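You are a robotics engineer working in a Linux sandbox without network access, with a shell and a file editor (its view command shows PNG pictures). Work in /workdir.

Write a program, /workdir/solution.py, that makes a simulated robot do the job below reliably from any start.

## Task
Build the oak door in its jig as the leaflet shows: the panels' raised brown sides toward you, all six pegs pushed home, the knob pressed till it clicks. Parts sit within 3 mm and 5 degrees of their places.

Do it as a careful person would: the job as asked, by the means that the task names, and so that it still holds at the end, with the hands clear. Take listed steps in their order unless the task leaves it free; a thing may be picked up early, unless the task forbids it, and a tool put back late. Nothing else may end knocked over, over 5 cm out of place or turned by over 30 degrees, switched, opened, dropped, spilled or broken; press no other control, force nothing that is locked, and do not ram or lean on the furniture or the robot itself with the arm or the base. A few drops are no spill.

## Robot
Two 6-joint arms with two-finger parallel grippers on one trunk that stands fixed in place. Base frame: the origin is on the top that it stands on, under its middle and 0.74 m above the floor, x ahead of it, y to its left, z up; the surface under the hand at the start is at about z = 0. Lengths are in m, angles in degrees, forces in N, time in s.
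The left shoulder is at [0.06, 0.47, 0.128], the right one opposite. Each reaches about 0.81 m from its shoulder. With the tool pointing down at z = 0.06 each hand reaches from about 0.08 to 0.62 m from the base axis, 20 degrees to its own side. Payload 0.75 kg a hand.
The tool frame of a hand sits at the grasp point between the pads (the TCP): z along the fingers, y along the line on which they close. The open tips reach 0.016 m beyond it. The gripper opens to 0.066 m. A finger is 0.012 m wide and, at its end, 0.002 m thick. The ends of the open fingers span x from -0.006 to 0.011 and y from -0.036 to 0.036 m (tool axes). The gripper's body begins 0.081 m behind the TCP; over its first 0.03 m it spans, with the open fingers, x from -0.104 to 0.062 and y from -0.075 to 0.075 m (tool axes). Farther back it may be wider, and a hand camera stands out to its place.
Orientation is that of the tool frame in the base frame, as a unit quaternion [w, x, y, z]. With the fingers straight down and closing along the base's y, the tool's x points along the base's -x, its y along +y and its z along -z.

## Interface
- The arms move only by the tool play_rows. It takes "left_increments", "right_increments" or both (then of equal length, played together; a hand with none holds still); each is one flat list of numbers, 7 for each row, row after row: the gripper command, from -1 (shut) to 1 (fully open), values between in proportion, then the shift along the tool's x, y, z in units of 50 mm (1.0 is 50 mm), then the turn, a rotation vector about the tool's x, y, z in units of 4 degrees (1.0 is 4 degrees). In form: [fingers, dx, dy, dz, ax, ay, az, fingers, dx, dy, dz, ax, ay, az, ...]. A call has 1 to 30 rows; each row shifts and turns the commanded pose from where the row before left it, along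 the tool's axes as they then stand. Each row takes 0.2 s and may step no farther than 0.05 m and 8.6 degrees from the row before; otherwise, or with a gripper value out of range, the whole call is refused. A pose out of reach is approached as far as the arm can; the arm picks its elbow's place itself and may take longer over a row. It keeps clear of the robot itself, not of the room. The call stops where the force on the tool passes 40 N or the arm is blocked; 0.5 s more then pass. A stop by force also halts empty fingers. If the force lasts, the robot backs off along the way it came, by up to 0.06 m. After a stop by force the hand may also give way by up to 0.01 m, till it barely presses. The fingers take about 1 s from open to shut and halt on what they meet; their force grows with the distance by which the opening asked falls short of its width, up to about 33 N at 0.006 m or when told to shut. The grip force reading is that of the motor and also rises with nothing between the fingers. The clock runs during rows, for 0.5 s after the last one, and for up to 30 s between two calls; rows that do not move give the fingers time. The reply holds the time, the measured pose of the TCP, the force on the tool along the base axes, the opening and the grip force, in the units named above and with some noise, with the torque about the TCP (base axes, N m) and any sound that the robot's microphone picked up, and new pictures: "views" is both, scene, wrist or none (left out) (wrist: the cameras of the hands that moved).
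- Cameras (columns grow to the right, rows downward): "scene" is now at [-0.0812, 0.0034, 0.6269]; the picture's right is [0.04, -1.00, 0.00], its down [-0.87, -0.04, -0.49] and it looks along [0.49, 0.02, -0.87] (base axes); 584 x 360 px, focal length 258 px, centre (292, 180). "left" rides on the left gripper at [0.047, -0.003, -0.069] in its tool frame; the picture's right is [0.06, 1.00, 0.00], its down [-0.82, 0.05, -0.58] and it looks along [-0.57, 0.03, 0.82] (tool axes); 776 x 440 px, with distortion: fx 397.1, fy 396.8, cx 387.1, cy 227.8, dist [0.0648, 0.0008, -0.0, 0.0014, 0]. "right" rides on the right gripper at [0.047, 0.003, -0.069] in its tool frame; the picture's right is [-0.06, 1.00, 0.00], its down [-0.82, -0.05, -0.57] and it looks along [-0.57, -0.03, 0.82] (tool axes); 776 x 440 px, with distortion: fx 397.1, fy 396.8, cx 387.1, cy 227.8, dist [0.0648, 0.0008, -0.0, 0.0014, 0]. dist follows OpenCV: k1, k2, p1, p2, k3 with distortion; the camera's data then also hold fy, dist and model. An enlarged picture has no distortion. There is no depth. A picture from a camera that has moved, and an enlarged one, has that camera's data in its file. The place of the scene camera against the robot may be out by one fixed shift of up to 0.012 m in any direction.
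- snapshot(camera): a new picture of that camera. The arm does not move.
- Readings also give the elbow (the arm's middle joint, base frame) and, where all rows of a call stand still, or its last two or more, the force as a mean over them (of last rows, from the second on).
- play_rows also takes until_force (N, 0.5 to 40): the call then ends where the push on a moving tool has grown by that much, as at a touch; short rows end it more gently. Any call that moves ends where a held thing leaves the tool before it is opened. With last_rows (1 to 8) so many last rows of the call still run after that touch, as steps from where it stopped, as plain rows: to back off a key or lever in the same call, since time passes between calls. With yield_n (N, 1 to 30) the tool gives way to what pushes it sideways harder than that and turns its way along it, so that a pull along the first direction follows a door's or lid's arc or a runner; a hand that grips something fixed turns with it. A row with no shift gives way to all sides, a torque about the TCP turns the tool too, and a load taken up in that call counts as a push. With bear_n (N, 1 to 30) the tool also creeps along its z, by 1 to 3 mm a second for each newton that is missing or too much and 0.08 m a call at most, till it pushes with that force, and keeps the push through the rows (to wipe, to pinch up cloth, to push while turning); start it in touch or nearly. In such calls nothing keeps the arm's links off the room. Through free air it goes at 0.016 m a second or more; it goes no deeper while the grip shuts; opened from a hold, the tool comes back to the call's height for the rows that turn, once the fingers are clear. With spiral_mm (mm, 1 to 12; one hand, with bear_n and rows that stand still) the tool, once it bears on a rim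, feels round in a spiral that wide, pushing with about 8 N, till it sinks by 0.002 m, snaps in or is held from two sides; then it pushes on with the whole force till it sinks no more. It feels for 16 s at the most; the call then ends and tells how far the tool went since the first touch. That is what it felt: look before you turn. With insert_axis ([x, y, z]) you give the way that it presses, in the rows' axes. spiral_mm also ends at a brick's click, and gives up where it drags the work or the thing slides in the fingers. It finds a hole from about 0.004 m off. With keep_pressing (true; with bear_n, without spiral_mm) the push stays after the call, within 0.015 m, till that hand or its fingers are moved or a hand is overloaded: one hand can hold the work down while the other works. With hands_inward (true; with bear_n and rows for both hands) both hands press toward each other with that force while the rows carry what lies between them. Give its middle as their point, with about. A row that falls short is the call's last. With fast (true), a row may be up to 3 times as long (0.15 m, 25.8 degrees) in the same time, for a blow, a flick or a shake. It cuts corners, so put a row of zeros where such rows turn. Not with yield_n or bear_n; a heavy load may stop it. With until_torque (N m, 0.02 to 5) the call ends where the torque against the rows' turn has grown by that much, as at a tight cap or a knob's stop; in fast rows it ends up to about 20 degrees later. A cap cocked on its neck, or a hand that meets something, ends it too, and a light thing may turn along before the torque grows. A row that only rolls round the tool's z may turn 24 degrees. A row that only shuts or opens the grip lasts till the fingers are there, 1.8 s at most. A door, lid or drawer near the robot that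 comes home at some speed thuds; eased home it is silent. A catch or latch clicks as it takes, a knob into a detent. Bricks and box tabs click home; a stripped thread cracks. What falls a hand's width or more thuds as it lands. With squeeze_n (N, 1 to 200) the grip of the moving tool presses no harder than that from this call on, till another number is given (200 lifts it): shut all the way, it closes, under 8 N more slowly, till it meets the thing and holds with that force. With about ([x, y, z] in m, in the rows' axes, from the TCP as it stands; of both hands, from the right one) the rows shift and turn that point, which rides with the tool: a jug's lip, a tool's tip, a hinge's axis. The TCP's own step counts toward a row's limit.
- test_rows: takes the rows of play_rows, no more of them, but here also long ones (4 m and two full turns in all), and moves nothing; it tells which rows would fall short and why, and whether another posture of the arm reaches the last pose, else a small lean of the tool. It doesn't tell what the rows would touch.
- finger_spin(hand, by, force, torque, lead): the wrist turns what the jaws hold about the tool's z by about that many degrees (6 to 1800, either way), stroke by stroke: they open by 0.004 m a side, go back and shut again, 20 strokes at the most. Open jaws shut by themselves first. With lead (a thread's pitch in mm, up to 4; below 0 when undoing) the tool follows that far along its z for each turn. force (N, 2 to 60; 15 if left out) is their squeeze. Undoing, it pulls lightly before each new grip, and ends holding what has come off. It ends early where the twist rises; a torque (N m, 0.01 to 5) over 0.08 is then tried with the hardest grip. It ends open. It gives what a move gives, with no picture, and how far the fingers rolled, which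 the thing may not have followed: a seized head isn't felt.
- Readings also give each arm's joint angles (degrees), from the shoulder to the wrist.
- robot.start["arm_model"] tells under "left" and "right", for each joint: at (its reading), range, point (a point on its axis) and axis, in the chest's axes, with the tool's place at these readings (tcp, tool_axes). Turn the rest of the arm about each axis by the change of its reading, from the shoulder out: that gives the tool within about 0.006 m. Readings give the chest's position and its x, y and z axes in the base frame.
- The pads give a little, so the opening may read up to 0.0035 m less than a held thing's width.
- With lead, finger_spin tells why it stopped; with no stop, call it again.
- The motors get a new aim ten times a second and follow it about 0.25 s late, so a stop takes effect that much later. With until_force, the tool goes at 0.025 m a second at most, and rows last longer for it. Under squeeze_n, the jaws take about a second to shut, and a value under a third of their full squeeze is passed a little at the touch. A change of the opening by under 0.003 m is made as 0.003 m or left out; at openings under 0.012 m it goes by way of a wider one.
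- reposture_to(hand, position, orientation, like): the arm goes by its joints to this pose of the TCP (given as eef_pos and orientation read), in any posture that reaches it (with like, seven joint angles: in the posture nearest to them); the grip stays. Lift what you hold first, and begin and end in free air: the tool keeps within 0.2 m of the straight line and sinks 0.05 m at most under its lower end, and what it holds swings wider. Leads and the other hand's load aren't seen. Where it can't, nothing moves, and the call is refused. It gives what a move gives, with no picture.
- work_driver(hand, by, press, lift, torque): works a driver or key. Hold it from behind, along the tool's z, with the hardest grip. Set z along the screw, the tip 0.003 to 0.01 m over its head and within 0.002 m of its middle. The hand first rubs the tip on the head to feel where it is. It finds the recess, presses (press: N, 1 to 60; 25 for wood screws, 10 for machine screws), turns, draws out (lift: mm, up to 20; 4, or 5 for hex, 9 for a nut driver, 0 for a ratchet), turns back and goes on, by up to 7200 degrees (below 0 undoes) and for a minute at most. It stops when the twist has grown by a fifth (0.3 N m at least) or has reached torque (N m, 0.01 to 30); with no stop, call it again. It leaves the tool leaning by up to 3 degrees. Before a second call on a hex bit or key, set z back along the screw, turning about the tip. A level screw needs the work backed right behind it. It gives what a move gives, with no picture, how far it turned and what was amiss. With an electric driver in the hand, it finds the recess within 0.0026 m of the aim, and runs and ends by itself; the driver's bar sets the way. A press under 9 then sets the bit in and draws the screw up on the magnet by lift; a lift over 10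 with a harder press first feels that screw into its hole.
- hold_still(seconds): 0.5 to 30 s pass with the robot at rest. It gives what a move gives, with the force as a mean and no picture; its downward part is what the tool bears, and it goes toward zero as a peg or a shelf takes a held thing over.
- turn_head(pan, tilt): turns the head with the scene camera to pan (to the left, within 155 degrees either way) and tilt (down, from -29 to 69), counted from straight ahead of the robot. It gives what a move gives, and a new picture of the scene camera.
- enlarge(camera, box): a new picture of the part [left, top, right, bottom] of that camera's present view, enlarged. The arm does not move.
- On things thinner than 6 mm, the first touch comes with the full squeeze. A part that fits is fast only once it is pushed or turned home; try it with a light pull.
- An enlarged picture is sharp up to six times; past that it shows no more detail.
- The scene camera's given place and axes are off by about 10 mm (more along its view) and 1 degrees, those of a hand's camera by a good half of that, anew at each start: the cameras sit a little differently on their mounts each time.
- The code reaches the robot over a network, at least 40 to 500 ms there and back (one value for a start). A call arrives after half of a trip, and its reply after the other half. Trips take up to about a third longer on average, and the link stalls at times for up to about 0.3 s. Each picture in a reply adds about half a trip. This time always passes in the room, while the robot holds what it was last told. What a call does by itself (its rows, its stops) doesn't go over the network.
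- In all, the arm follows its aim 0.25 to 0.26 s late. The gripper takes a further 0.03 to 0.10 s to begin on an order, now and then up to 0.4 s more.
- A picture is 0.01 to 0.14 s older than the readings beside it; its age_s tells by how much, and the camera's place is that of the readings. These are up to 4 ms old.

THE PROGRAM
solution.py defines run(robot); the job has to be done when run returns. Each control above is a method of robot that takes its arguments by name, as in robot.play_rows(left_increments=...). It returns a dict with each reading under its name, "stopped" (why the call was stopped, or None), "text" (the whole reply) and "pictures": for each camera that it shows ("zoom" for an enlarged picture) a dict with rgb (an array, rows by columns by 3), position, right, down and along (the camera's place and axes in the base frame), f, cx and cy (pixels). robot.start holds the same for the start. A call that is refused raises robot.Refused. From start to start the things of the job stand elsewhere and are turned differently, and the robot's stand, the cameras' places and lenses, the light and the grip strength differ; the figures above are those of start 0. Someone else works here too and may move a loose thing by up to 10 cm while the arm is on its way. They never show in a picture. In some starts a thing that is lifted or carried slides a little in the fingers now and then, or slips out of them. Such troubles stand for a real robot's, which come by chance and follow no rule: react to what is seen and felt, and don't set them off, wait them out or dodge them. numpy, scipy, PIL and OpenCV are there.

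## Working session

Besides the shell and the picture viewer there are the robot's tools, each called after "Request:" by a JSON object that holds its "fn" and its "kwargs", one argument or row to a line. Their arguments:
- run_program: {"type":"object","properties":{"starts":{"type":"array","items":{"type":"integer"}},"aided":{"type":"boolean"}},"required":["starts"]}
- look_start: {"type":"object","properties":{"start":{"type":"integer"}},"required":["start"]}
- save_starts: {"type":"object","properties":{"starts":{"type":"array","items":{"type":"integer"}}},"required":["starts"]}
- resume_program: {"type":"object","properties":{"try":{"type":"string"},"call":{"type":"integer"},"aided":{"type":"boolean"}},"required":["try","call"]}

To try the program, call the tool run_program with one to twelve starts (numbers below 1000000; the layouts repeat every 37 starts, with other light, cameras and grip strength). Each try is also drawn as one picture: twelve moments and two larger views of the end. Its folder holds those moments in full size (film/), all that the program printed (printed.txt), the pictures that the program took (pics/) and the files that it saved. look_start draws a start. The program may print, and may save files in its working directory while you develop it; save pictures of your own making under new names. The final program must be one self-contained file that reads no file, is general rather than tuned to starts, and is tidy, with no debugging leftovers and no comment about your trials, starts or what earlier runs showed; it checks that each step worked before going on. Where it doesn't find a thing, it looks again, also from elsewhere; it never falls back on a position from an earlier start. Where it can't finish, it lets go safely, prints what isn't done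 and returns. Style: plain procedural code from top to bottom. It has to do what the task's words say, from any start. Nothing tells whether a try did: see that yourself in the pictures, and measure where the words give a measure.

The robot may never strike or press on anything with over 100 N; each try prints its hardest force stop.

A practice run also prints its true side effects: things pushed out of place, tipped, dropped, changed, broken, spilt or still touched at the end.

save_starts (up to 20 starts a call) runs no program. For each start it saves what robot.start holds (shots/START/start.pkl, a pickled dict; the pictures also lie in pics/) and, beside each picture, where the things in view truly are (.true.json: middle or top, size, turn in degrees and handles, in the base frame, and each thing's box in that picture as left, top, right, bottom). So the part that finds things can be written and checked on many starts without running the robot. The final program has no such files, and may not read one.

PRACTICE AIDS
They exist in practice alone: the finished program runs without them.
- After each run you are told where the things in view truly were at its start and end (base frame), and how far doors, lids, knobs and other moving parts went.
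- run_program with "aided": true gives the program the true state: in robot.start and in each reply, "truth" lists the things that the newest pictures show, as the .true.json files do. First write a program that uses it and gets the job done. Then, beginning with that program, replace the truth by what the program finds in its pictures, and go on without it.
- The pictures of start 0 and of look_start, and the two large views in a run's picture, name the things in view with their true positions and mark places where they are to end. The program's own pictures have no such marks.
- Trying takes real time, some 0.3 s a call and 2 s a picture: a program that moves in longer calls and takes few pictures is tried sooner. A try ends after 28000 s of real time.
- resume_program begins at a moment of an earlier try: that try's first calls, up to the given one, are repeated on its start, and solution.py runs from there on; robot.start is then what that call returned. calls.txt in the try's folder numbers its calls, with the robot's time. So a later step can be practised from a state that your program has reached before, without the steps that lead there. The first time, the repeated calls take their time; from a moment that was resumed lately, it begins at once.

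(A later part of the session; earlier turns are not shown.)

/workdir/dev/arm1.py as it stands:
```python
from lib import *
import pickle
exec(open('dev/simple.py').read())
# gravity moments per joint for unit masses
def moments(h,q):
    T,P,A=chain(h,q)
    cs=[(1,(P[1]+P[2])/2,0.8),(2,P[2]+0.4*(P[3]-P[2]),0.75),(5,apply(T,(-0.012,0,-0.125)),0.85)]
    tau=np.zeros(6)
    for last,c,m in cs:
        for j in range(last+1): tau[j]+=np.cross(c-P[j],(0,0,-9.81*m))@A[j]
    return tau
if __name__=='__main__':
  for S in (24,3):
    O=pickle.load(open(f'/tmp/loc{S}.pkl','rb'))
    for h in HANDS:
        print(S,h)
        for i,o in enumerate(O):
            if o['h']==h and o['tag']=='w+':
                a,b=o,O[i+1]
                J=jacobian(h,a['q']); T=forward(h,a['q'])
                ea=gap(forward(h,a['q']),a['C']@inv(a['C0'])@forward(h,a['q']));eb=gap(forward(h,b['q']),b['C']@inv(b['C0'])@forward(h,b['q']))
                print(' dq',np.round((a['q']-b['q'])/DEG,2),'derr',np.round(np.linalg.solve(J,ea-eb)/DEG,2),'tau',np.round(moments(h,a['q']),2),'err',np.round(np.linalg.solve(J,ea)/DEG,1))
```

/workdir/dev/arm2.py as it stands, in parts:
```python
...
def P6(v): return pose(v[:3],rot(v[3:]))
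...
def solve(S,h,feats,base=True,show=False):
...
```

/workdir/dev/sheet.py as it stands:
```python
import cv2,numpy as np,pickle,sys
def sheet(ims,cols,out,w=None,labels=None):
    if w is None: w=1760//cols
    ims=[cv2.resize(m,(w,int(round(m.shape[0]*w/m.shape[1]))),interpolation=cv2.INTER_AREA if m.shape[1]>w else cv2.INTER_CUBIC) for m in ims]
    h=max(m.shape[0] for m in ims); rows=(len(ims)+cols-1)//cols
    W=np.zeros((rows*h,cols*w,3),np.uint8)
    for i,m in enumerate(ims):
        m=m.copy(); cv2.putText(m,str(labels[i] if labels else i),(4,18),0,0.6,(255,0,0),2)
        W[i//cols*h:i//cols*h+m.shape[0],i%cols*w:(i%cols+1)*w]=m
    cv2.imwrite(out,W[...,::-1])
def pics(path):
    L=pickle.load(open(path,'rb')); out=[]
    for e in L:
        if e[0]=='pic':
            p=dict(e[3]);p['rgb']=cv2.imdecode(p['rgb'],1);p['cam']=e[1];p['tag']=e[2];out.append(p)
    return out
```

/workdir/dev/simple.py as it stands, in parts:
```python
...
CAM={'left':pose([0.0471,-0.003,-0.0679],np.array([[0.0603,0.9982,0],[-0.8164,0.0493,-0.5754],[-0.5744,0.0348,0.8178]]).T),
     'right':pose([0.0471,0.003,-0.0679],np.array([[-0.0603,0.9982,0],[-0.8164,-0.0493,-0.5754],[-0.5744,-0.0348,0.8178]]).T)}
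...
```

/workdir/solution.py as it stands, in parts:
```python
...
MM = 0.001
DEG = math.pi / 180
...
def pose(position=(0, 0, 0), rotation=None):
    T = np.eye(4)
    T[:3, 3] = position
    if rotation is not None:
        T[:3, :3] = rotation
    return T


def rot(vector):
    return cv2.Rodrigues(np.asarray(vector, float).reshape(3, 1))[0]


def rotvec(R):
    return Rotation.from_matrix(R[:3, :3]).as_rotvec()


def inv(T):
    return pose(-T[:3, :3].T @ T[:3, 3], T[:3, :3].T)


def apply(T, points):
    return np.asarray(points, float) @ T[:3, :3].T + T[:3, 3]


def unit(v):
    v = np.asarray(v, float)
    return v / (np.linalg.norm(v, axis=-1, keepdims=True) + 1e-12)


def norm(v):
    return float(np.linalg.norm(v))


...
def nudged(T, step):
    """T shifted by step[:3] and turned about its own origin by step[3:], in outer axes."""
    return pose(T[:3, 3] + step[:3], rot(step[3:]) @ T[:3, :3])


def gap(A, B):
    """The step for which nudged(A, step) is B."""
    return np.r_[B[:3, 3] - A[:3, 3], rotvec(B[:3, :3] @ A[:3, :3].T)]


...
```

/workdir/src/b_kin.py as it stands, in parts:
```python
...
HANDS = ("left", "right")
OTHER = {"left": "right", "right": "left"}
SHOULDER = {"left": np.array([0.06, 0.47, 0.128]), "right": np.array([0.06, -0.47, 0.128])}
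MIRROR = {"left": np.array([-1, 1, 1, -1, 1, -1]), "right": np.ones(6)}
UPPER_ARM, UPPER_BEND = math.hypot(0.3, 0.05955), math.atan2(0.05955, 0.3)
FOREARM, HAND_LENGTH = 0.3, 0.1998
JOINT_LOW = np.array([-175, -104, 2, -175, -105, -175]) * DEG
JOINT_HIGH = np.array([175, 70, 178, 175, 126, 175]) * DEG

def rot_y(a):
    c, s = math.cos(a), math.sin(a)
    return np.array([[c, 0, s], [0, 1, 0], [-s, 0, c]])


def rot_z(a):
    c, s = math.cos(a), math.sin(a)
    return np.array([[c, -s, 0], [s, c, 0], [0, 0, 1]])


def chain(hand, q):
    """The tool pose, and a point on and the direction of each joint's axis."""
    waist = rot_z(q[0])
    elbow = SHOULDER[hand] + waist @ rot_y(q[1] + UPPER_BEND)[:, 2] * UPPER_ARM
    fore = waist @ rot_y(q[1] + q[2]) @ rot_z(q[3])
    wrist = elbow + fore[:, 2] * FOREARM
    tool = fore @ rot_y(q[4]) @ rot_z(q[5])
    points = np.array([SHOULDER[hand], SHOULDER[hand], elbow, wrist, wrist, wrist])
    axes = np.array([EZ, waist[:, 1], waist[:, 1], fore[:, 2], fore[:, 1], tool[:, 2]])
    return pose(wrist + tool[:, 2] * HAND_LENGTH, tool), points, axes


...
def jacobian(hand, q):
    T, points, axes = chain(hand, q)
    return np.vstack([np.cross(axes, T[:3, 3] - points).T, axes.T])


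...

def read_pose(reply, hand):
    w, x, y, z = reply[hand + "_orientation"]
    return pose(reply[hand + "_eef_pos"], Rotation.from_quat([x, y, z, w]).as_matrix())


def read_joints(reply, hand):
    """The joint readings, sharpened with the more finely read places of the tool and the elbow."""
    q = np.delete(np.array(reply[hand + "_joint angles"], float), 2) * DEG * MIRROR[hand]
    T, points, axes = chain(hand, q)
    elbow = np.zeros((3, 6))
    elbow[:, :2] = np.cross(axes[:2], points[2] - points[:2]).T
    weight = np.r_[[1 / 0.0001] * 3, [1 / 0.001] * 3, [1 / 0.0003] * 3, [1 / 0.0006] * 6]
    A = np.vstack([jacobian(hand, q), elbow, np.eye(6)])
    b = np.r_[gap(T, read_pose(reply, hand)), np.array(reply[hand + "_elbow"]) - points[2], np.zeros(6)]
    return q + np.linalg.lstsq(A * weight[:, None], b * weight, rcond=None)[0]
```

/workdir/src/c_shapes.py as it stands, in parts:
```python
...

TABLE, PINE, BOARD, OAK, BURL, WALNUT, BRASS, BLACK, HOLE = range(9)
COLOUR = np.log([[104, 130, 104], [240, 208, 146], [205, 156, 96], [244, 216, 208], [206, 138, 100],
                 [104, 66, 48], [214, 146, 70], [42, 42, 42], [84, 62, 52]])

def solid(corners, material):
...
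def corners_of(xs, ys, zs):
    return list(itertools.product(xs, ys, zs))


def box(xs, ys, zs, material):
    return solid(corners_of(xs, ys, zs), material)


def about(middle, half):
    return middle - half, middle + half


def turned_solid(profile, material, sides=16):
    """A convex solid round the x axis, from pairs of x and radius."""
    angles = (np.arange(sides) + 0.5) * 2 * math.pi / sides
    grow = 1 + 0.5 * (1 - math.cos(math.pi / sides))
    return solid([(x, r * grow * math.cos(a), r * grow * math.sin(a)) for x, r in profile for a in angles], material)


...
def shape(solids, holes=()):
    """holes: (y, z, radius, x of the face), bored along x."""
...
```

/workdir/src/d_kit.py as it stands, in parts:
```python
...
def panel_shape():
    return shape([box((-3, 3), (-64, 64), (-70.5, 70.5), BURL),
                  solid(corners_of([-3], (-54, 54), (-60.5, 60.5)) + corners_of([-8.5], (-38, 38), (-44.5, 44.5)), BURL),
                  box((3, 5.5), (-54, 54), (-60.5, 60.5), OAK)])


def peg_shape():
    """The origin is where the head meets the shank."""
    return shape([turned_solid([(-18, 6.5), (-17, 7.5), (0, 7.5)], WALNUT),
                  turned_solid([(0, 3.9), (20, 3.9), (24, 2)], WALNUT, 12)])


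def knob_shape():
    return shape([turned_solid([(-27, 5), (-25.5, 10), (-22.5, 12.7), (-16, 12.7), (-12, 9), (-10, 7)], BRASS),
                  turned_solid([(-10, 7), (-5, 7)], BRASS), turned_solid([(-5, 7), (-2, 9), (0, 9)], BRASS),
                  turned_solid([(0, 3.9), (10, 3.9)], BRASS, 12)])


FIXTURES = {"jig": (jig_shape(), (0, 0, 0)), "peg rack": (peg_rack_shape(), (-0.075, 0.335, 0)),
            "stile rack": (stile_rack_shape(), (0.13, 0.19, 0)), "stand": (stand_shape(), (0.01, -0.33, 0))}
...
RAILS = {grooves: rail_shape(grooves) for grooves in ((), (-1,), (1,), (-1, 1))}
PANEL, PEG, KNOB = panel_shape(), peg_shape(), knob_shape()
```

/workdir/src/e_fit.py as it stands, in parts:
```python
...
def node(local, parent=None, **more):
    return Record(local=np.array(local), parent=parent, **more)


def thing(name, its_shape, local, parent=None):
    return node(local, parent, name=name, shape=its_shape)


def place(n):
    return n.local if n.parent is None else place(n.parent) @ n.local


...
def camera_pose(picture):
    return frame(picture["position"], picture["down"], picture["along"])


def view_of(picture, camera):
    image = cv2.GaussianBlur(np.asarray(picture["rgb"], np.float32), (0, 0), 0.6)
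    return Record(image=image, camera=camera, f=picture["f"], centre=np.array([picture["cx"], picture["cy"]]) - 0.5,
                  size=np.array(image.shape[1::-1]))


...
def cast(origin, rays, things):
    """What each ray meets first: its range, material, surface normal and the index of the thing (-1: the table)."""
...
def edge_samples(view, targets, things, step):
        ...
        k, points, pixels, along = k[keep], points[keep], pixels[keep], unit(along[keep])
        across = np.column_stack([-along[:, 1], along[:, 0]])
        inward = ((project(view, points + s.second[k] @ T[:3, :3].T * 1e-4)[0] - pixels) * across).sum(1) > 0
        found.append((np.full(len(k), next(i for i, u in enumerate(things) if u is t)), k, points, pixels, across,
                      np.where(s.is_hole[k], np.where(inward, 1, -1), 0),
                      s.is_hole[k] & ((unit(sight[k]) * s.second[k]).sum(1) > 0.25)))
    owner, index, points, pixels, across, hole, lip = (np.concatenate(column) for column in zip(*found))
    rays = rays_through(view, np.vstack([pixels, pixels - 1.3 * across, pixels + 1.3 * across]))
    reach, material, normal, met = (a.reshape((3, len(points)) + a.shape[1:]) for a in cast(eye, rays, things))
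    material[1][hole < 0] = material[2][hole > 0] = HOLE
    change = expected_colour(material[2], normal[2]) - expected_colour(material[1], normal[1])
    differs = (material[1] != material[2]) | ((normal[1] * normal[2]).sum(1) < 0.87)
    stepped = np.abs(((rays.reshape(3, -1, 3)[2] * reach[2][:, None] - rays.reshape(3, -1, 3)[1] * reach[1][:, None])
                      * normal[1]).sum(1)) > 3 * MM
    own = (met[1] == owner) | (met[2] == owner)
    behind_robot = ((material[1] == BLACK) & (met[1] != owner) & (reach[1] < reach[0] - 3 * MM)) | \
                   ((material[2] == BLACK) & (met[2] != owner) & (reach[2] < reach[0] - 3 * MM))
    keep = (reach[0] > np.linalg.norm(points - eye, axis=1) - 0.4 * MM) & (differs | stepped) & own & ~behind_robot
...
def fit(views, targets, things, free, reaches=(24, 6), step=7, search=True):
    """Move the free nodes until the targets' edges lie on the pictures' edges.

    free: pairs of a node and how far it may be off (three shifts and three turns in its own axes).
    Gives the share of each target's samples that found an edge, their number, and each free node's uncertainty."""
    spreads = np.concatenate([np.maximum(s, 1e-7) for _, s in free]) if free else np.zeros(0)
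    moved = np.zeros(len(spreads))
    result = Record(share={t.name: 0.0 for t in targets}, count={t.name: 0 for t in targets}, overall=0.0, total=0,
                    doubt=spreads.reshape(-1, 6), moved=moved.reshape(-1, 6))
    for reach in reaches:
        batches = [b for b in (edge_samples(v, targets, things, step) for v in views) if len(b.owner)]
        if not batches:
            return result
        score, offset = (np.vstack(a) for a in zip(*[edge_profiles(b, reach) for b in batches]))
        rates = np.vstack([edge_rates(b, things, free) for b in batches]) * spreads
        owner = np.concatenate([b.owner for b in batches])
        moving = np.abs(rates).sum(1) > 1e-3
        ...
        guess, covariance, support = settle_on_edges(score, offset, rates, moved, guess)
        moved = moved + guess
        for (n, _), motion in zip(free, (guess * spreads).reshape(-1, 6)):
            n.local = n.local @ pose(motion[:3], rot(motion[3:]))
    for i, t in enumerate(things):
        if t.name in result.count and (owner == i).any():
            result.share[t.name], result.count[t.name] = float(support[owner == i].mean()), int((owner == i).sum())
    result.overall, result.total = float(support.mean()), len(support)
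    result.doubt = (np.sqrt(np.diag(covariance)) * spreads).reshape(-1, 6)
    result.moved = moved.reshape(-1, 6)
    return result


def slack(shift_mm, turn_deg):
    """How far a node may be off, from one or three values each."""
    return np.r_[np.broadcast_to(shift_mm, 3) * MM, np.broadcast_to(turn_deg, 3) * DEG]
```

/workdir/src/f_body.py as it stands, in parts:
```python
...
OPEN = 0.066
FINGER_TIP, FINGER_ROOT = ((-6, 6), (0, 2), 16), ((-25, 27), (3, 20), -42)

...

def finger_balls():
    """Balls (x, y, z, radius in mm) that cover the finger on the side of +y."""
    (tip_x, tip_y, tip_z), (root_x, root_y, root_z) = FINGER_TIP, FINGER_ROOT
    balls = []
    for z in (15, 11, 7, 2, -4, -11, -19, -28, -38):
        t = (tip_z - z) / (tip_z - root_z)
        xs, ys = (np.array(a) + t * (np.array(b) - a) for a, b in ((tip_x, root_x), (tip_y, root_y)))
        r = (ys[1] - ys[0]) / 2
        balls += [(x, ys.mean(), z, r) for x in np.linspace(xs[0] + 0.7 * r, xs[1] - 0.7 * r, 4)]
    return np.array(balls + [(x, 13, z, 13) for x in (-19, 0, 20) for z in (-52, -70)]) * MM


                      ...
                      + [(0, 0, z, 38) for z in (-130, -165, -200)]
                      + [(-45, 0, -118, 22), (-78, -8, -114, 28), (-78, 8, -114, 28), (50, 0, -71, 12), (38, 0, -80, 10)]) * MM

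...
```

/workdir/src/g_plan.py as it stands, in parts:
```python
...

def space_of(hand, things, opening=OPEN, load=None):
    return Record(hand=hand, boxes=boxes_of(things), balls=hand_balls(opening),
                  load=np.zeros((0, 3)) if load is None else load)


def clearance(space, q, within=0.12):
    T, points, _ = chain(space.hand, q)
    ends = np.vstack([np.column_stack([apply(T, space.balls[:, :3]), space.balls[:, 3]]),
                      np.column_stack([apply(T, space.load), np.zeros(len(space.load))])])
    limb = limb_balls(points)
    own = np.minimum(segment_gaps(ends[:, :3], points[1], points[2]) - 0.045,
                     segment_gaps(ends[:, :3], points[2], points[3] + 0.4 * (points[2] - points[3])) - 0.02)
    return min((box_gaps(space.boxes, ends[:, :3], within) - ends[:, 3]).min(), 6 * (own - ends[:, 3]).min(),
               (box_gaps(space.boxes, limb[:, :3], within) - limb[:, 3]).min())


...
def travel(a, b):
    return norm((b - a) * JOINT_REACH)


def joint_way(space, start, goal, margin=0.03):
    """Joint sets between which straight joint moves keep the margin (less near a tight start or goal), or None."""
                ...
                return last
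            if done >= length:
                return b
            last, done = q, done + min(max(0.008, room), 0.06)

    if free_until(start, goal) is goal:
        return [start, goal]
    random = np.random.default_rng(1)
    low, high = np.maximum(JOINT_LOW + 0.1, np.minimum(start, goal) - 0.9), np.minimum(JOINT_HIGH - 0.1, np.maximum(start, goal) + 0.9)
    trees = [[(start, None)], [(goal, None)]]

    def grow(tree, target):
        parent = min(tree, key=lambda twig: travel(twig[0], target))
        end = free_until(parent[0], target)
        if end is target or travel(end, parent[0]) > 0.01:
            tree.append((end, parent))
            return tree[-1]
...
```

```bash
cd /workdir && cat > dev/fing.py <<'E'
from arm2 import *
from sheet import *
from scipy.ndimage import map_coordinates
H=[]
for S in (24,3,14,16,18):
    L=pickle.load(open(f'runs/008_start{S}/log.pkl','rb'))
    for h in HANDS:
        _,_,e,O,x=solve(S,h,['off']);E=O[0]['E']@P6(x[6:12]);V=[]
        for en in L:
            if en[0]=='move': m=en
            if en[0]=='pic' and en[1]==h and (en[2]=='f' or (en[2]=='w' and len(V)<4)) and m[3][h+'_opening']>0.02:
                p=dict(en[3]);im=cv2.GaussianBlur(cv2.imdecode(p['rgb'],1).astype(np.float32).mean(2),(0,0),0.7);V.append((im,p['f'],np.array([p['cx'],p['cy']])-.5,m[3][h+'_opening']))
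        H.append((S,h,E,V))
pickle.dump(H,open('/tmp/fing.pkl','wb'))
E
./py 300 dev/fing.py; cat > dev/fing2.py <<'E'
from arm2 import *
from sheet import *
from scipy.ndimage import map_coordinates
H=pickle.load(open('/tmp/fing.pkl','rb'))
# g: tip xlo,xhi,yin,yout,z ; root xlo,xhi,yin,yout (z=-42)
g0=np.array([-6,6,0,2,16,-25,27,4,20.])
def pts(g,side,op):
    t=lambda x,y:np.array([g[x],side*(g[y]+op/2/MM),g[4]]);r=lambda x,y:np.array([g[5+x],side*(g[5+y]+op/2/MM),-42])
    segs=[(t(1,3),r(1,3),np.linspace(.04,.6,14)),(t(0,2),r(0,2),np.linspace(.04,.9,16)),(t(0,2),t(1,2),np.linspace(.2,.8,5)),(t(1,2),t(1,3),np.array([.4,.6]))]
    P=np.vstack([a+s[:,None]*(b-a) for a,b,s in segs])*MM;D=np.vstack([np.tile(unit(b-a),(len(s),1)) for a,b,s in segs])
    return P,D,(t(0,2)+t(1,3)+0.3*(r(0,2)+r(1,3)))/2.6*MM
def pr(E,f,c,P): p=apply(inv(E),P);return c+f*p[...,:2]/p[...,2:]
x=np.r_[g0,np.zeros(6*len(H))]
def EE(x,i): v=x[9+6*i:15+6*i];return pose(rotation=rot_z(v[5]*DEG))@H[i][2]@pose(v[:3]*MM,rot(np.r_[v[3:5],0]*DEG))
for reach in (30,14,6,3,3):
    obs=[]
    for i,(S,h,E,V) in enumerate(H):
        for im,f,c,op in V:
            for s in (-1,1):
                P,D,M=pts(x[:9],s,op);u=pr(EE(x,i),f,c,P);d=unit(pr(EE(x,i),f,c,P+D*1e-4)-u);n=d[:,::-1]*(1,-1);n*=np.sign(((u-pr(EE(x,i),f,c,M))*n).sum(1))[:,None]
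                st=np.arange(-reach,reach+.01,.25);Lx=u[:,None]+st[None,:,None]*n[:,None]
                a=map_coordinates(im,[Lx[...,1]-n[:,1:]*1.,Lx[...,0]-n[:,:1]*1.],order=1);b=map_coordinates(im,[Lx[...,1]+n[:,1:]*1.,Lx[...,0]+n[:,:1]*1.],order=1)
                sc=(b-a)*(a<np.percentile(im,60));k=sc.argmax(1);ok=(sc.max(1)>15)&np.all((u>8)&(u<(768,432)),1)
                obs.append((i,f,c,op,s,u+st[k][:,None]*n,n,ok))
    def res(x):
        Es=[EE(x,i) for i in range(len(H))]
        return np.concatenate([(((pr(Es[i],f,c,pts(x[:9],s,op)[0])-u)*n).sum(1))[ok] for i,f,c,op,s,u,n,ok in obs])
    r=least_squares(lambda x:np.r_[res(x)/2,(x[:9]-g0)/[3,3,1,1,3,8,8,4,8],(x[9:].reshape(-1,6)/[.4,.4,.5,.15,.15,2]).ravel()],x,loss='cauchy',f_scale=max(reach/8,0.6),max_nfev=8);x=r.x
    print(reach,np.round(x[:9],2),np.median(np.abs(res(x))))
print(np.round(x[9:].reshape(-1,6),2))
print(np.round([gap(CAM[H[i][1]],EE(x,i))/slack(1,1) for i in range(len(H))],1))
E
./py 400 dev/fing2.py
```

```text
30 [ -1.89   8.34   0.09   1.7   16.64 -22.81  20.56   5.76  29.64] 0.4182559519882141
14 [ -1.75   8.3   -0.08   1.48  16.55 -22.83  19.94   5.77  27.61] 0.21395599229619758
6 [ -1.61   8.4   -0.1    1.53  16.52 -22.86  19.96   5.81  27.89] 0.1961429472597085
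3 [ -1.6    8.43  -0.09   1.53  16.54 -22.81  19.96   5.81  27.94] 0.21683720266140277
3 [ -1.6    8.42  -0.1    1.54  16.52 -22.83  19.96   5.81  27.92] 0.23977974253045584
[[-0.03 -0.65  0.13 -0.04  0.18  0.1 ]
 [ 0.02 -0.77  0.   -0.02 -0.21 -0.17]
 [ 0.19 -0.15 -0.03  0.08  0.12  0.26]
 [ 0.33 -0.02 -0.21  0.05 -0.21 -0.57]
 [ 0.03 -0.39 -0.22 -0.03  0.21 -0.33]
 [ 0.27  0.29  0.11 -0.05 -0.15  0.13]
 [ 0.65  0.03  0.25 -0.02  0.25 -0.13]
 [-0.21  0.46 -0.53  0.05 -0.06 -0.14]
 [-0.14  0.11 -0.05 -0.04  0.15  0.18]
 [ 0.43  0.07  0.44  0.01 -0.2   0.01]]
[[ -6.9  -1.7  10.6  -0.3   0.   -0. ]
 [ -9.   -1.6  13.1   0.7  -0.1   0.1]
 [ -8.6  -7.6  10.4  -0.8  -0.5   0.6]
 [ -0.2  -1.5   7.5   0.1   0.3  -0.1]
 [ -1.6  -1.9  -3.    0.1   0.6  -0.1]
 [-13.   -2.   14.2  -0.4  -0.2   0.4]
 [  0.4  -4.1   2.6  -0.2   0.4  -0.5]
 [  5.9   2.9  -6.3   0.6   0.2   0.1]
 [ -5.4  -0.4   0.2   0.1  -0.7   0.3]
 [  1.1   3.9  -1.5  -0.2   0.3   0. ]]
```

```bash
cd /workdir
./py - <<'E'
import re
s=open('src/b_kin.py').read()
a=s.index('def chain(');
s=s[:a]+'''def build_of(hand):
    """An arm as it is built: the pose of its shoulder, and what each joint truly has beyond its reading."""
    return Record(base=pose(SHOULDER[hand]), offset=np.zeros(6))


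IDEAL = {hand: build_of(hand) for hand in HANDS}


def chain(build, q):
    """The tool pose, and a point on and the direction of each joint's axis."""
    q = q + build.offset
    shoulder, waist = build.base[:3, 3], build.base[:3, :3] @ rot_z(q[0])
    elbow = shoulder + waist @ rot_y(q[1] + UPPER_BEND)[:, 2] * UPPER_ARM
    fore = waist @ rot_y(q[1] + q[2]) @ rot_z(q[3])
    wrist = elbow + fore[:, 2] * FOREARM
    tool = fore @ rot_y(q[4]) @ rot_z(q[5])
    points = np.array([shoulder, shoulder, elbow, wrist, wrist, wrist])
    axes = np.array([waist[:, 2], waist[:, 1], waist[:, 1], fore[:, 2], fore[:, 1], tool[:, 2]])
    return pose(wrist + tool[:, 2] * HAND_LENGTH, tool), points, axes


def forward(build, q):
    return chain(build, q)[0]


def joint_rates(build, q, point=None):
    """How the point (the tool's own if none is given) shifts, and the tool turns, with each joint."""
    T, points, axes = chain(build, q)
    return np.vstack([np.cross(axes, (T[:3, 3] if point is None else point) - points).T, axes.T])


def wrap(a):
    return (a + math.pi) % (2 * math.pi) - math.pi


def posture(build, T, margin=0.0):
    """The readings, elbow up, at which the tool is at T and the joints keep the margin from their ends; or None."""
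    T = inv(build.base) @ T
    w = T[:3, 3] - T[:3, 2] * HAND_LENGTH
    span = norm(w)
    if not 0.05 < span < UPPER_ARM + FOREARM:
        return None
    lean = math.atan2(math.hypot(w[0], w[1]), w[2])
    upper = lean - math.acos((UPPER_ARM ** 2 + span ** 2 - FOREARM ** 2) / (2 * UPPER_ARM * span))
    fore = lean + math.acos((FOREARM ** 2 + span ** 2 - UPPER_ARM ** 2) / (2 * FOREARM * span))
    waist, shoulder = math.atan2(w[1], w[0]), upper - UPPER_BEND
    M = (rot_z(waist) @ rot_y(fore)).T @ T[:3, :3]
    q = wrap(np.array([waist, shoulder, fore - shoulder, math.atan2(M[1, 2], M[0, 2]),
                       math.acos(min(1.0, max(-1.0, M[2, 2]))), math.atan2(M[2, 1], -M[2, 0])]) - build.offset)
    return q if joint_room(q) >= margin else None


def joint_room(q):
    return min((q - JOINT_LOW).min(), (JOINT_HIGH - q).min())


def weight_torques(build, q, load=0.0):
    """The torque of the arm's own weight, and of a load at the tool, about each joint."""
    T, points, axes = chain(build, q)
    torques = np.zeros(6)
    for last, middle, mass in ((2, (points[1] + points[2]) / 2, 0.8), (3, 0.6 * points[2] + 0.4 * points[3], 0.75),
                               (6, apply(T, (-0.012, 0, -0.125)), 0.85), (6, T[:3, 3], load)):
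        lever = middle - points[:last]
        torques[:last] += 9.81 * mass * (lever[:, 0] * axes[:last, 1] - lever[:, 1] * axes[:last, 0])
    return torques


'''+s[s.index('def read_pose('):]
s=s.replace("T, points, axes = chain(hand, q)\n    elbow = np.zeros","T, points, axes = chain(IDEAL[hand], q)\n    elbow = np.zeros").replace("jacobian(hand, q), elbow","joint_rates(IDEAL[hand], q), elbow")
s=s.replace("JOINT_LOW = np.array([-175, -104, 2, -175, -105, -175]) * DEG\nJOINT_HIGH = np.array([175, 70, 178, 175, 126, 175]) * DEG",
"JOINT_LOW = np.array([-140, -75, 20, -172, 11, -172]) * DEG\nJOINT_HIGH = np.array([140, 68, 165, 172, 123, 172]) * DEG")
import shutil,os
os.makedirs('old',exist_ok=True); shutil.copy('src/b_kin.py','old/b_kin.py')
open('src/b_kin.py','w').write(s)

s=open('src/f_body.py').read()
a=s.index('FINGER_TIP, FINGER_ROOT =');b=s.index('def finger_balls')
s=s[:a]+'''FINGER_TIP, FINGER_ROOT = ((-1.6, 8.4), (-0.1, 1.5), 16.5), ((-22.8, 20), (5.8, 27.9), -42)


def finger_shapes(side):
    """The outer and the inner part of the finger on that side (-1, 1) of the tool's y."""
    (tip_x, tip_y, tip_z), (root_x, root_y, root_z) = FINGER_TIP, FINGER_ROOT
    root = corners_of(root_x, np.multiply(root_y, side), [root_z])
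    return (shape([solid(corners_of(tip_x, np.multiply(tip_y, side), [tip_z]) + root, BLACK)]),
            shape([solid(root + corners_of((-29, 25), (7 * side, 31 * side), [-60]), BLACK)]))


FINGERS = {side: finger_shapes(side) for side in (-1, 1)}
PALM = shape([box((-29, 25), (-64, 64), (-81, -72), BLACK), box((-31, 33), (-74, 74), (-116, -81), BLACK),
              box((-31, 33), (-24, 24), (-205, -116), BLACK), box((-104, -31), (-24, 24), (-140, -90), BLACK),
              box((36, 62), (-12, 12), (-92, -74), BLACK)])
LIMB = shape([box((-34, 34), (-34, 34), (-25, 325), BLACK)])
PEDESTAL = shape([turned_solid([(0, 104), (14, 104)], BLACK, 8), turned_solid([(14, 74), (85, 74), (165, 45)], BLACK, 8)])
POST = shape([box((-42, 42), (-42, 42), (0, 14), BLACK), box((-16, 16), (-16, 16), (14, 480), BLACK)])


'''+s[b:]
s=s.replace("[(x, 13, z, 13) for x in (-19, 0, 20) for z in (-52, -70)]","[(x, 18, z, 13) for x in (-18, -2, 14) for z in (-52, -70)]")
s=s.replace("(50, 0, -71, 12), (38, 0, -80, 10)]","(50, 0, -72, 14), (38, 0, -82, 12)]")
open('src/f_body.py','w').write(s)

s=open('src/g_plan.py').read()
s=s.replace("def space_of(hand, things, opening=OPEN, load=None):\n    return Record(hand=hand,","def space_of(build, things, opening=OPEN, load=None):\n    return Record(build=build,").replace("chain(space.hand, q)","chain(space.build, q)")
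s=s.replace("low, high = np.maximum(JOINT_LOW + 0.1, np.minimum(start, goal) - 0.9), np.minimum(JOINT_HIGH - 0.1, np.maximum(start, goal) + 0.9)",
"low = np.maximum(JOINT_LOW + 0.1, np.minimum(start, goal) - 0.9)\n    high = np.minimum(JOINT_HIGH - 0.1, np.maximum(start, goal) + 0.9)")
open('src/g_plan.py','w').write(s)

s=open('src/c_shapes.py').read()
s=s.replace("TABLE, PINE, BOARD, OAK, BURL, WALNUT, BRASS, BLACK, HOLE = range(9)","TABLE, PINE, BOARD, OAK, BURL, WALNUT, BRASS, BLACK, HOLE, PAPER = range(10)").replace("[84, 62, 52]])","[84, 62, 52], [250, 250, 245]])")
open('src/c_shapes.py','w').write(s)
s=open('src/d_kit.py').read()
s=s.replace('FIXTURES = {','''def leaflet_shape():
    """A tent of card, in slices so that boxes round them fit it closely."""
    def level(z):
        return corners_of(about(0, 96.5 - 95 * z / 265), (-210, 210), [z])
    return shape([solid(level(z) + level(z + 53), PAPER) for z in range(0, 265, 53)])


FIXTURES = {''').replace("PANEL, PEG, KNOB = panel_shape(), peg_shape(), knob_shape()","PANEL, PEG, KNOB, LEAFLET = panel_shape(), peg_shape(), knob_shape(), leaflet_shape()")
open('src/d_kit.py','w').write(s)

s=open('src/e_fit.py').read()
s=s.replace('''def view_of(picture, camera):''','''def view_of(picture, camera, blockers=()):
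    """blockers: the robot's parts as they stood for this picture."""''')
s=s.replace("size=np.array(image.shape[1::-1]))","size=np.array(image.shape[1::-1]), blockers=list(blockers))")
s=s.replace("for a in cast(eye, rays, things))","\n                                    for a in cast(eye, rays, things + view.blockers))")
s=s.replace("a.shape[1:]) \n","a.shape[1:])\n")
s=s.replace("Gives the share of each target's samples that found an edge, their number, and each free node's uncertainty.","Gives the share of each target's samples that found an edge, their number, and the free nodes' uncertainty.")
s=s.replace("doubt=spreads.reshape(-1, 6), moved=moved.reshape(-1, 6))","covariance=np.diag(spreads ** 2), moved=moved.reshape(-1, 6))")
s=s.replace("    result.doubt = (np.sqrt(np.diag(covariance)) * spreads).reshape(-1, 6)\n","    result.covariance = covariance * np.outer(spreads, spreads)\n")
open('src/e_fit.py','w').write(s)
E
cat > src/h_move.py <<'E'


# ---------------------------------------------------------------- moving the arms
# A joint sags under weight and only starts once its command leads by its friction, so commands are given that lead.

SAG = np.array([0, 0.175, 0.08, 0.5, 0.3, 0]) * DEG
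FRICTION = np.array([0.14, 0.8, 0.32, 0.15, 0.22, 0.19]) * DEG
PARK = {"left": np.array([10, -28, 105, 0, 95, 0]) * DEG, "right": np.array([-10, -28, 105, 0, 95, 0]) * DEG}


class Setback(Exception):
    """A step did not go as planned."""


def new_arm(hand, start):
    wrist = node(np.eye(4))
    tool = node(pose((0, 0, HAND_LENGTH)), wrist)
    given = inv(read_pose(start, hand)) @ camera_pose(start["pictures"][hand])
    fingers = {side: [thing(hand + " finger", s, np.eye(4), tool) for s in FINGERS[side]] for side in (-1, 1)}
    limbs = [thing(hand + " limb", LIMB, np.eye(4)) for _ in range(2)]
    q = read_joints(start, hand)
    return Record(hand=hand, build=build_of(hand), wrist=wrist, tool=tool, given_mount=given, camera=node(given, tool),
                  fingers=fingers, limbs=limbs, parts=fingers[-1] + fingers[1] + limbs + [thing(hand + " palm", PALM, np.eye(4), tool)],
                  q=q, aim=read_pose(start, hand), lead={1: FRICTION.copy(), -1: -FRICTION}, grip=1.0, opening=OPEN,
                  force=np.zeros(3), load=None, sightings=[], mount_sightings=[], known=False)


def new_cell(robot):
    cell = Record(robot=robot, arms={hand: new_arm(hand, robot.start) for hand in HANDS}, fixtures=[], parts=[], leaflet=None,
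                  frame=[thing("post", POST, np.eye(4))]
                  + [thing("pedestal", PEDESTAL, pose(SHOULDER[hand] * (1, 1, 0), rot_y(-90 * DEG))) for hand in HANDS])
    take_readings(cell, robot.start)
    return cell


def pose_arm(arm):
    """Set the arm's nodes to its readings."""
    T, points, axes = chain(arm.build, arm.q)
    arm.wrist.local = T @ inv(arm.tool.local)
    for side, parts in arm.fingers.items():
        for part in parts:
            part.local = pose((0, side * arm.opening / 2, 0))
    for limb, a, b in zip(arm.limbs, points[1:3], points[2:4]):
        limb.local = frame(a, axes[1], b - a)


def take_readings(cell, reply):
    for hand, arm in cell.arms.items():
        arm.q, arm.opening = read_joints(reply, hand), reply[hand + "_opening"]
        arm.force = np.array(reply[hand + "_ft_force"])
        pose_arm(arm)


def scene_of(cell):
    return cell.fixtures + cell.parts + cell.frame + ([cell.leaflet] if cell.leaflet else [])


def robot_of(cell):
    return [part for arm in cell.arms.values() for part in arm.parts]


def other_arm(cell, arm):
    return cell.arms[OTHER[arm.hand]]


def sag(arm, q):
    return -SAG * weight_torques(arm.build, q, arm.load.mass if arm.load else 0.0)


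def resting_command(arm, q):
    return q + sag(arm, q) + (arm.lead[1] + arm.lead[-1]) / 2


def command_afresh(cell, arm):
    """Tell the arm to stay where it is, so that its commanded pose is known again."""
    q = resting_command(arm, arm.q)
    T = forward(IDEAL[arm.hand], q)
    x, y, z, w = Rotation.from_matrix(T[:3, :3]).as_quat().tolist()
    try:
        take_readings(cell, cell.robot.reposture_to(hand=arm.hand, position=T[:3, 3].tolist(), orientation=[w, x, y, z],
                                                    like=np.insert(q * MIRROR[arm.hand] / DEG, 2, 0).tolist()))
        arm.aim = T
    except cell.robot.Refused:
        arm.aim = forward(IDEAL[arm.hand], arm.q)


def play(cell, arm, commands):
    """Play joint commands as rows. Raises a Setback where the robot stops them."""
    aims = [arm.aim]
    for q in commands:
        T, before = forward(IDEAL[arm.hand], q), aims[-1]
        step = gap(before, T)
        count = 1 + int(max(norm(step[:3]) / 0.048, norm(step[3:]) / (8.4 * DEG)))
        aims += [nudged(before, step * (k + 1) / count) for k in range(count)]
    for first in range(0, len(aims) - 1, 30):
        batch = aims[first:first + 31]
        rows = []
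        for a, b in zip(batch, batch[1:]):
            step = inv(a) @ b
            rows += [arm.grip] + (step[:3, 3] / 0.05).tolist() + (rotvec(step) / (4 * DEG)).tolist()
        reply = cell.robot.play_rows(**{arm.hand + "_increments": rows}, views="none")
        arm.aim, cell.heard = batch[-1], reply["text"]
        take_readings(cell, reply)
        if reply["stopped"]:
            command_afresh(cell, arm)
            raise Setback("the %s arm was stopped: %s" % (arm.hand, reply["stopped"]))


def paced(way, pace):
    """The way cut into rows of at most pace, eased in and out."""
    lengths = [max(travel(a, b), 0.3 * (norm((b - a)[3:]) + 0.7 * norm((b - a)[:3]))) for a, b in zip(way, way[1:])]
    marks = np.r_[0, np.cumsum(lengths)]
    count = int(marks[-1] / pace + 2)
    speeds = np.minimum(1, np.minimum(np.arange(count) + 1, count - np.arange(count)) / 2.5)
    at = np.cumsum(speeds) / speeds.sum() * marks[-1]
    return np.column_stack([np.interp(at, marks, joint) for joint in np.array(way).T])


def follow(cell, arm, way, pace=0.04, free=True):
    """Go along the joint sets from where the arm is. In free air the outcome teaches the joints' leads."""
    begin = arm.q
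    rows = paced([begin] + list(way), pace)
    reached, heading, commands = begin.copy(), np.zeros(6), []
    for q in rows:
        moves = np.abs(q - reached) > 0.025 * DEG
        heading = np.where(moves, np.sign(q - reached), heading)
        reached = np.where(moves, q, reached)
        lead = np.where(heading > 0, arm.lead[1], np.where(heading < 0, arm.lead[-1], (arm.lead[1] + arm.lead[-1]) / 2))
        commands.append(q + sag(arm, q) + lead)
    play(cell, arm, commands + [commands[-1], resting_command(arm, rows[-1])])
    if free:
        short = rows[-1] - arm.q
        stuck = np.abs(arm.q - begin) < 0.02 * DEG
        lesson = np.clip(np.where(stuck, short + 0.25 * FRICTION * heading, 0.6 * short), -0.6 * DEG, 0.6 * DEG)
        for side in (-1, 1):
            arm.lead[side] += lesson * np.where(heading == side, 1, np.where(heading == 0, 0, 0.3))
        middle = (arm.lead[1] + arm.lead[-1]) / 2
        half = np.clip((arm.lead[1] - arm.lead[-1]) / 2, 0.3 * FRICTION, 2.2 * FRICTION)
        arm.lead = {1: middle + half, -1: middle - half}


def line_to(arm, goal, begin=None):
    """The joint sets along the straight way of the tool to the goal, or None."""
    begin = place(arm.tool) if begin is None else begin
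    step = gap(begin, goal)
    count = 1 + int(max(norm(step[:3]) / 0.008, norm(step[3:]) / (3 * DEG)))
    way = [posture(arm.build, nudged(begin, step * k / count), -2 * DEG) for k in range(count + 1)]
    if any(q is None for q in way) or np.abs(np.diff(way, axis=0)).max() > 14 * DEG:
        return None
    return way[1:]


def slide(cell, arm, goal, pace=0.012, free=True):
    way = line_to(arm, goal)
    if way is None:
        raise Setback("the %s arm can't move straight there" % arm.hand)
    follow(cell, arm, way, pace, free)


def home_in(cell, arm, goal, point=None, near=0.4 * MM, tries=5):
    """Bring the tool to the goal in small steps, till the point (given at the goal) is that near its place."""
    point = goal[:3, 3] if point is None else point
    for _ in range(tries):
        T = place(arm.tool)
        now = apply(T @ inv(goal), point)
        miss = np.r_[point - now, gap(T, goal)[3:]]
        if norm(miss[:3]) < near and norm(miss[3:]) < 0.3 * DEG + 4 * near:
            return True
        weights = np.array([1, 1, 1, 0.04, 0.04, 0.04])
        rates = joint_rates(arm.build, arm.q, now) * weights[:, None]
        best = None
        for resting in ((), (1,), (1, 2), (0, 1), (0, 1, 2)):
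            used = rates * [j not in resting for j in range(6)]
            step = np.linalg.solve(used.T @ used + 1e-5 * np.eye(6), used.T @ (miss * weights))
            cost = norm(used @ step - miss * weights) ** 2 + sum((0.25 * MM, 0.4 * MM, 0.25 * MM)[j] ** 2 for j in range(3) if j not in resting)
            if best is None or cost < best[0]:
                best = cost, step
        follow(cell, arm, [arm.q + best[1]], 0.012)
    return norm(apply(place(arm.tool) @ inv(goal), point) - point) < near


def set_fingers(cell, arm, opening):
    arm.grip = float(np.clip(2 * opening / OPEN - 1, -1, 1))
    for _ in range(3):
        before = arm.opening
        take_readings(cell, cell.robot.play_rows(**{arm.hand + "_increments": [arm.grip, 0, 0, 0, 0, 0, 0] * 2}, views="none"))
        if abs(arm.opening - before) < 0.3 * MM or abs(arm.opening - opening) < 1 * MM:
            return


def space_for(cell, arm, without=(), opening=None):
    things = [t for t in scene_of(cell) + other_arm(cell, arm).parts if t is not arm.load and all(t is not u for u in without)]
    load = apply(inv(place(arm.tool)) @ place(arm.load), arm.load.skin) if arm.load else None
    return space_of(arm.build, things, arm.opening if opening is None else opening, load)


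def travel_to(cell, arm, goal):
    """Go to the joint set by a way that keeps clear of all that is known."""
    space = space_for(cell, arm)
    for margin in (0.03, 0.018) if arm.known else (0.06, 0.04):
        way = joint_way(space, arm.q, goal, margin)
        if way:
            return follow(cell, arm, way[1:], 0.03 if arm.load else 0.042)
    raise Setback("the %s arm found no clear way" % arm.hand)


def park(cell, arm):
    if travel(arm.q, PARK[arm.hand]) > 0.03:
        travel_to(cell, arm, PARK[arm.hand])
E
./py - <<'E'
from lib import *
import pickle
Z=[]
for S in range(37):
    st=pickle.load(open(f'shots/{S}/start.pkl','rb'))
    Z.append(np.r_[st['left_eef_pos'],st['right_eef_pos'],read_joints(st,'left')[2]/DEG,read_joints(st,'right')[2]/DEG,st['head pan, tilt']])
Z=np.array(Z);print(Z.min(0),Z.max(0),sep='\n'); print(np.round(Z[:8],2))
L=pickle.load(open('runs/006_start24/log.pkl','rb'))
for e in [e for e in L if e[0]=='pic'][:3]: print({k:np.round(v,4) for k,v in e[3].items() if k in('position','along','right','cx','cy','f')})
E
```

```text
[  0.2769   0.0194   0.2249   0.2865  -0.4705   0.2042  17.4764  14.6784 -26.4     47.1   ]
[ 0.4009  0.4268  0.3496  0.3959 -0.0044  0.3102 99.149  99.0755 20.6    66.    ]
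[[  0.36   0.21   0.23   0.35  -0.07   0.23  79.03  43.07   2.5   60.9 ]
 [  0.34   0.1    0.23   0.33  -0.12   0.23  57.22  66.17  -5.    56.8 ]
 [  0.28   0.21   0.32   0.35  -0.04   0.22  71.77  14.68  -2.9   53.  ]
 [  0.32   0.16   0.23   0.33  -0.13   0.23  79.42  70.08  -1.5   62.6 ]
 [  0.28   0.09   0.28   0.35  -0.23   0.26  53.04  79.59 -14.1   55.9 ]
 [  0.29   0.03   0.27   0.35  -0.35   0.25  17.48  94.49 -15.2   54.3 ]
 [  0.34   0.24   0.23   0.34  -0.09   0.23  87.58  56.15  -6.9   60.9 ]
 [  0.35   0.23   0.23   0.33  -0.13   0.23  83.38  67.22  -2.5   55.  ]]
{'position': array([-0.074 , -0.0001,  0.6337]), 'right': array([-0.0006, -1.    ,  0.    ]), 'along': array([ 0.5577, -0.0004, -0.83  ]), 'f': np.float64(237.2), 'cx': np.float64(292.0), 'cy': np.float64(180.0)}
{'position': array([-0.074 , -0.0001,  0.6337]), 'right': array([-0.0006, -1.    ,  0.    ]), 'along': array([ 0.5577, -0.0004, -0.83  ]), 'f': np.float64(1413.7), 'cx': np.float64(542.3), 'cy': np.float64(203.8)}
{'position': array([-0.074 , -0.0001,  0.6337]), 'right': array([-0.0006, -1.    ,  0.    ]), 'along': array([ 0.5577, -0.0004, -0.83  ]), 'f': np.float64(1413.7), 'cx': np.float64(298.0), 'cy': np.float64(203.8)}
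```

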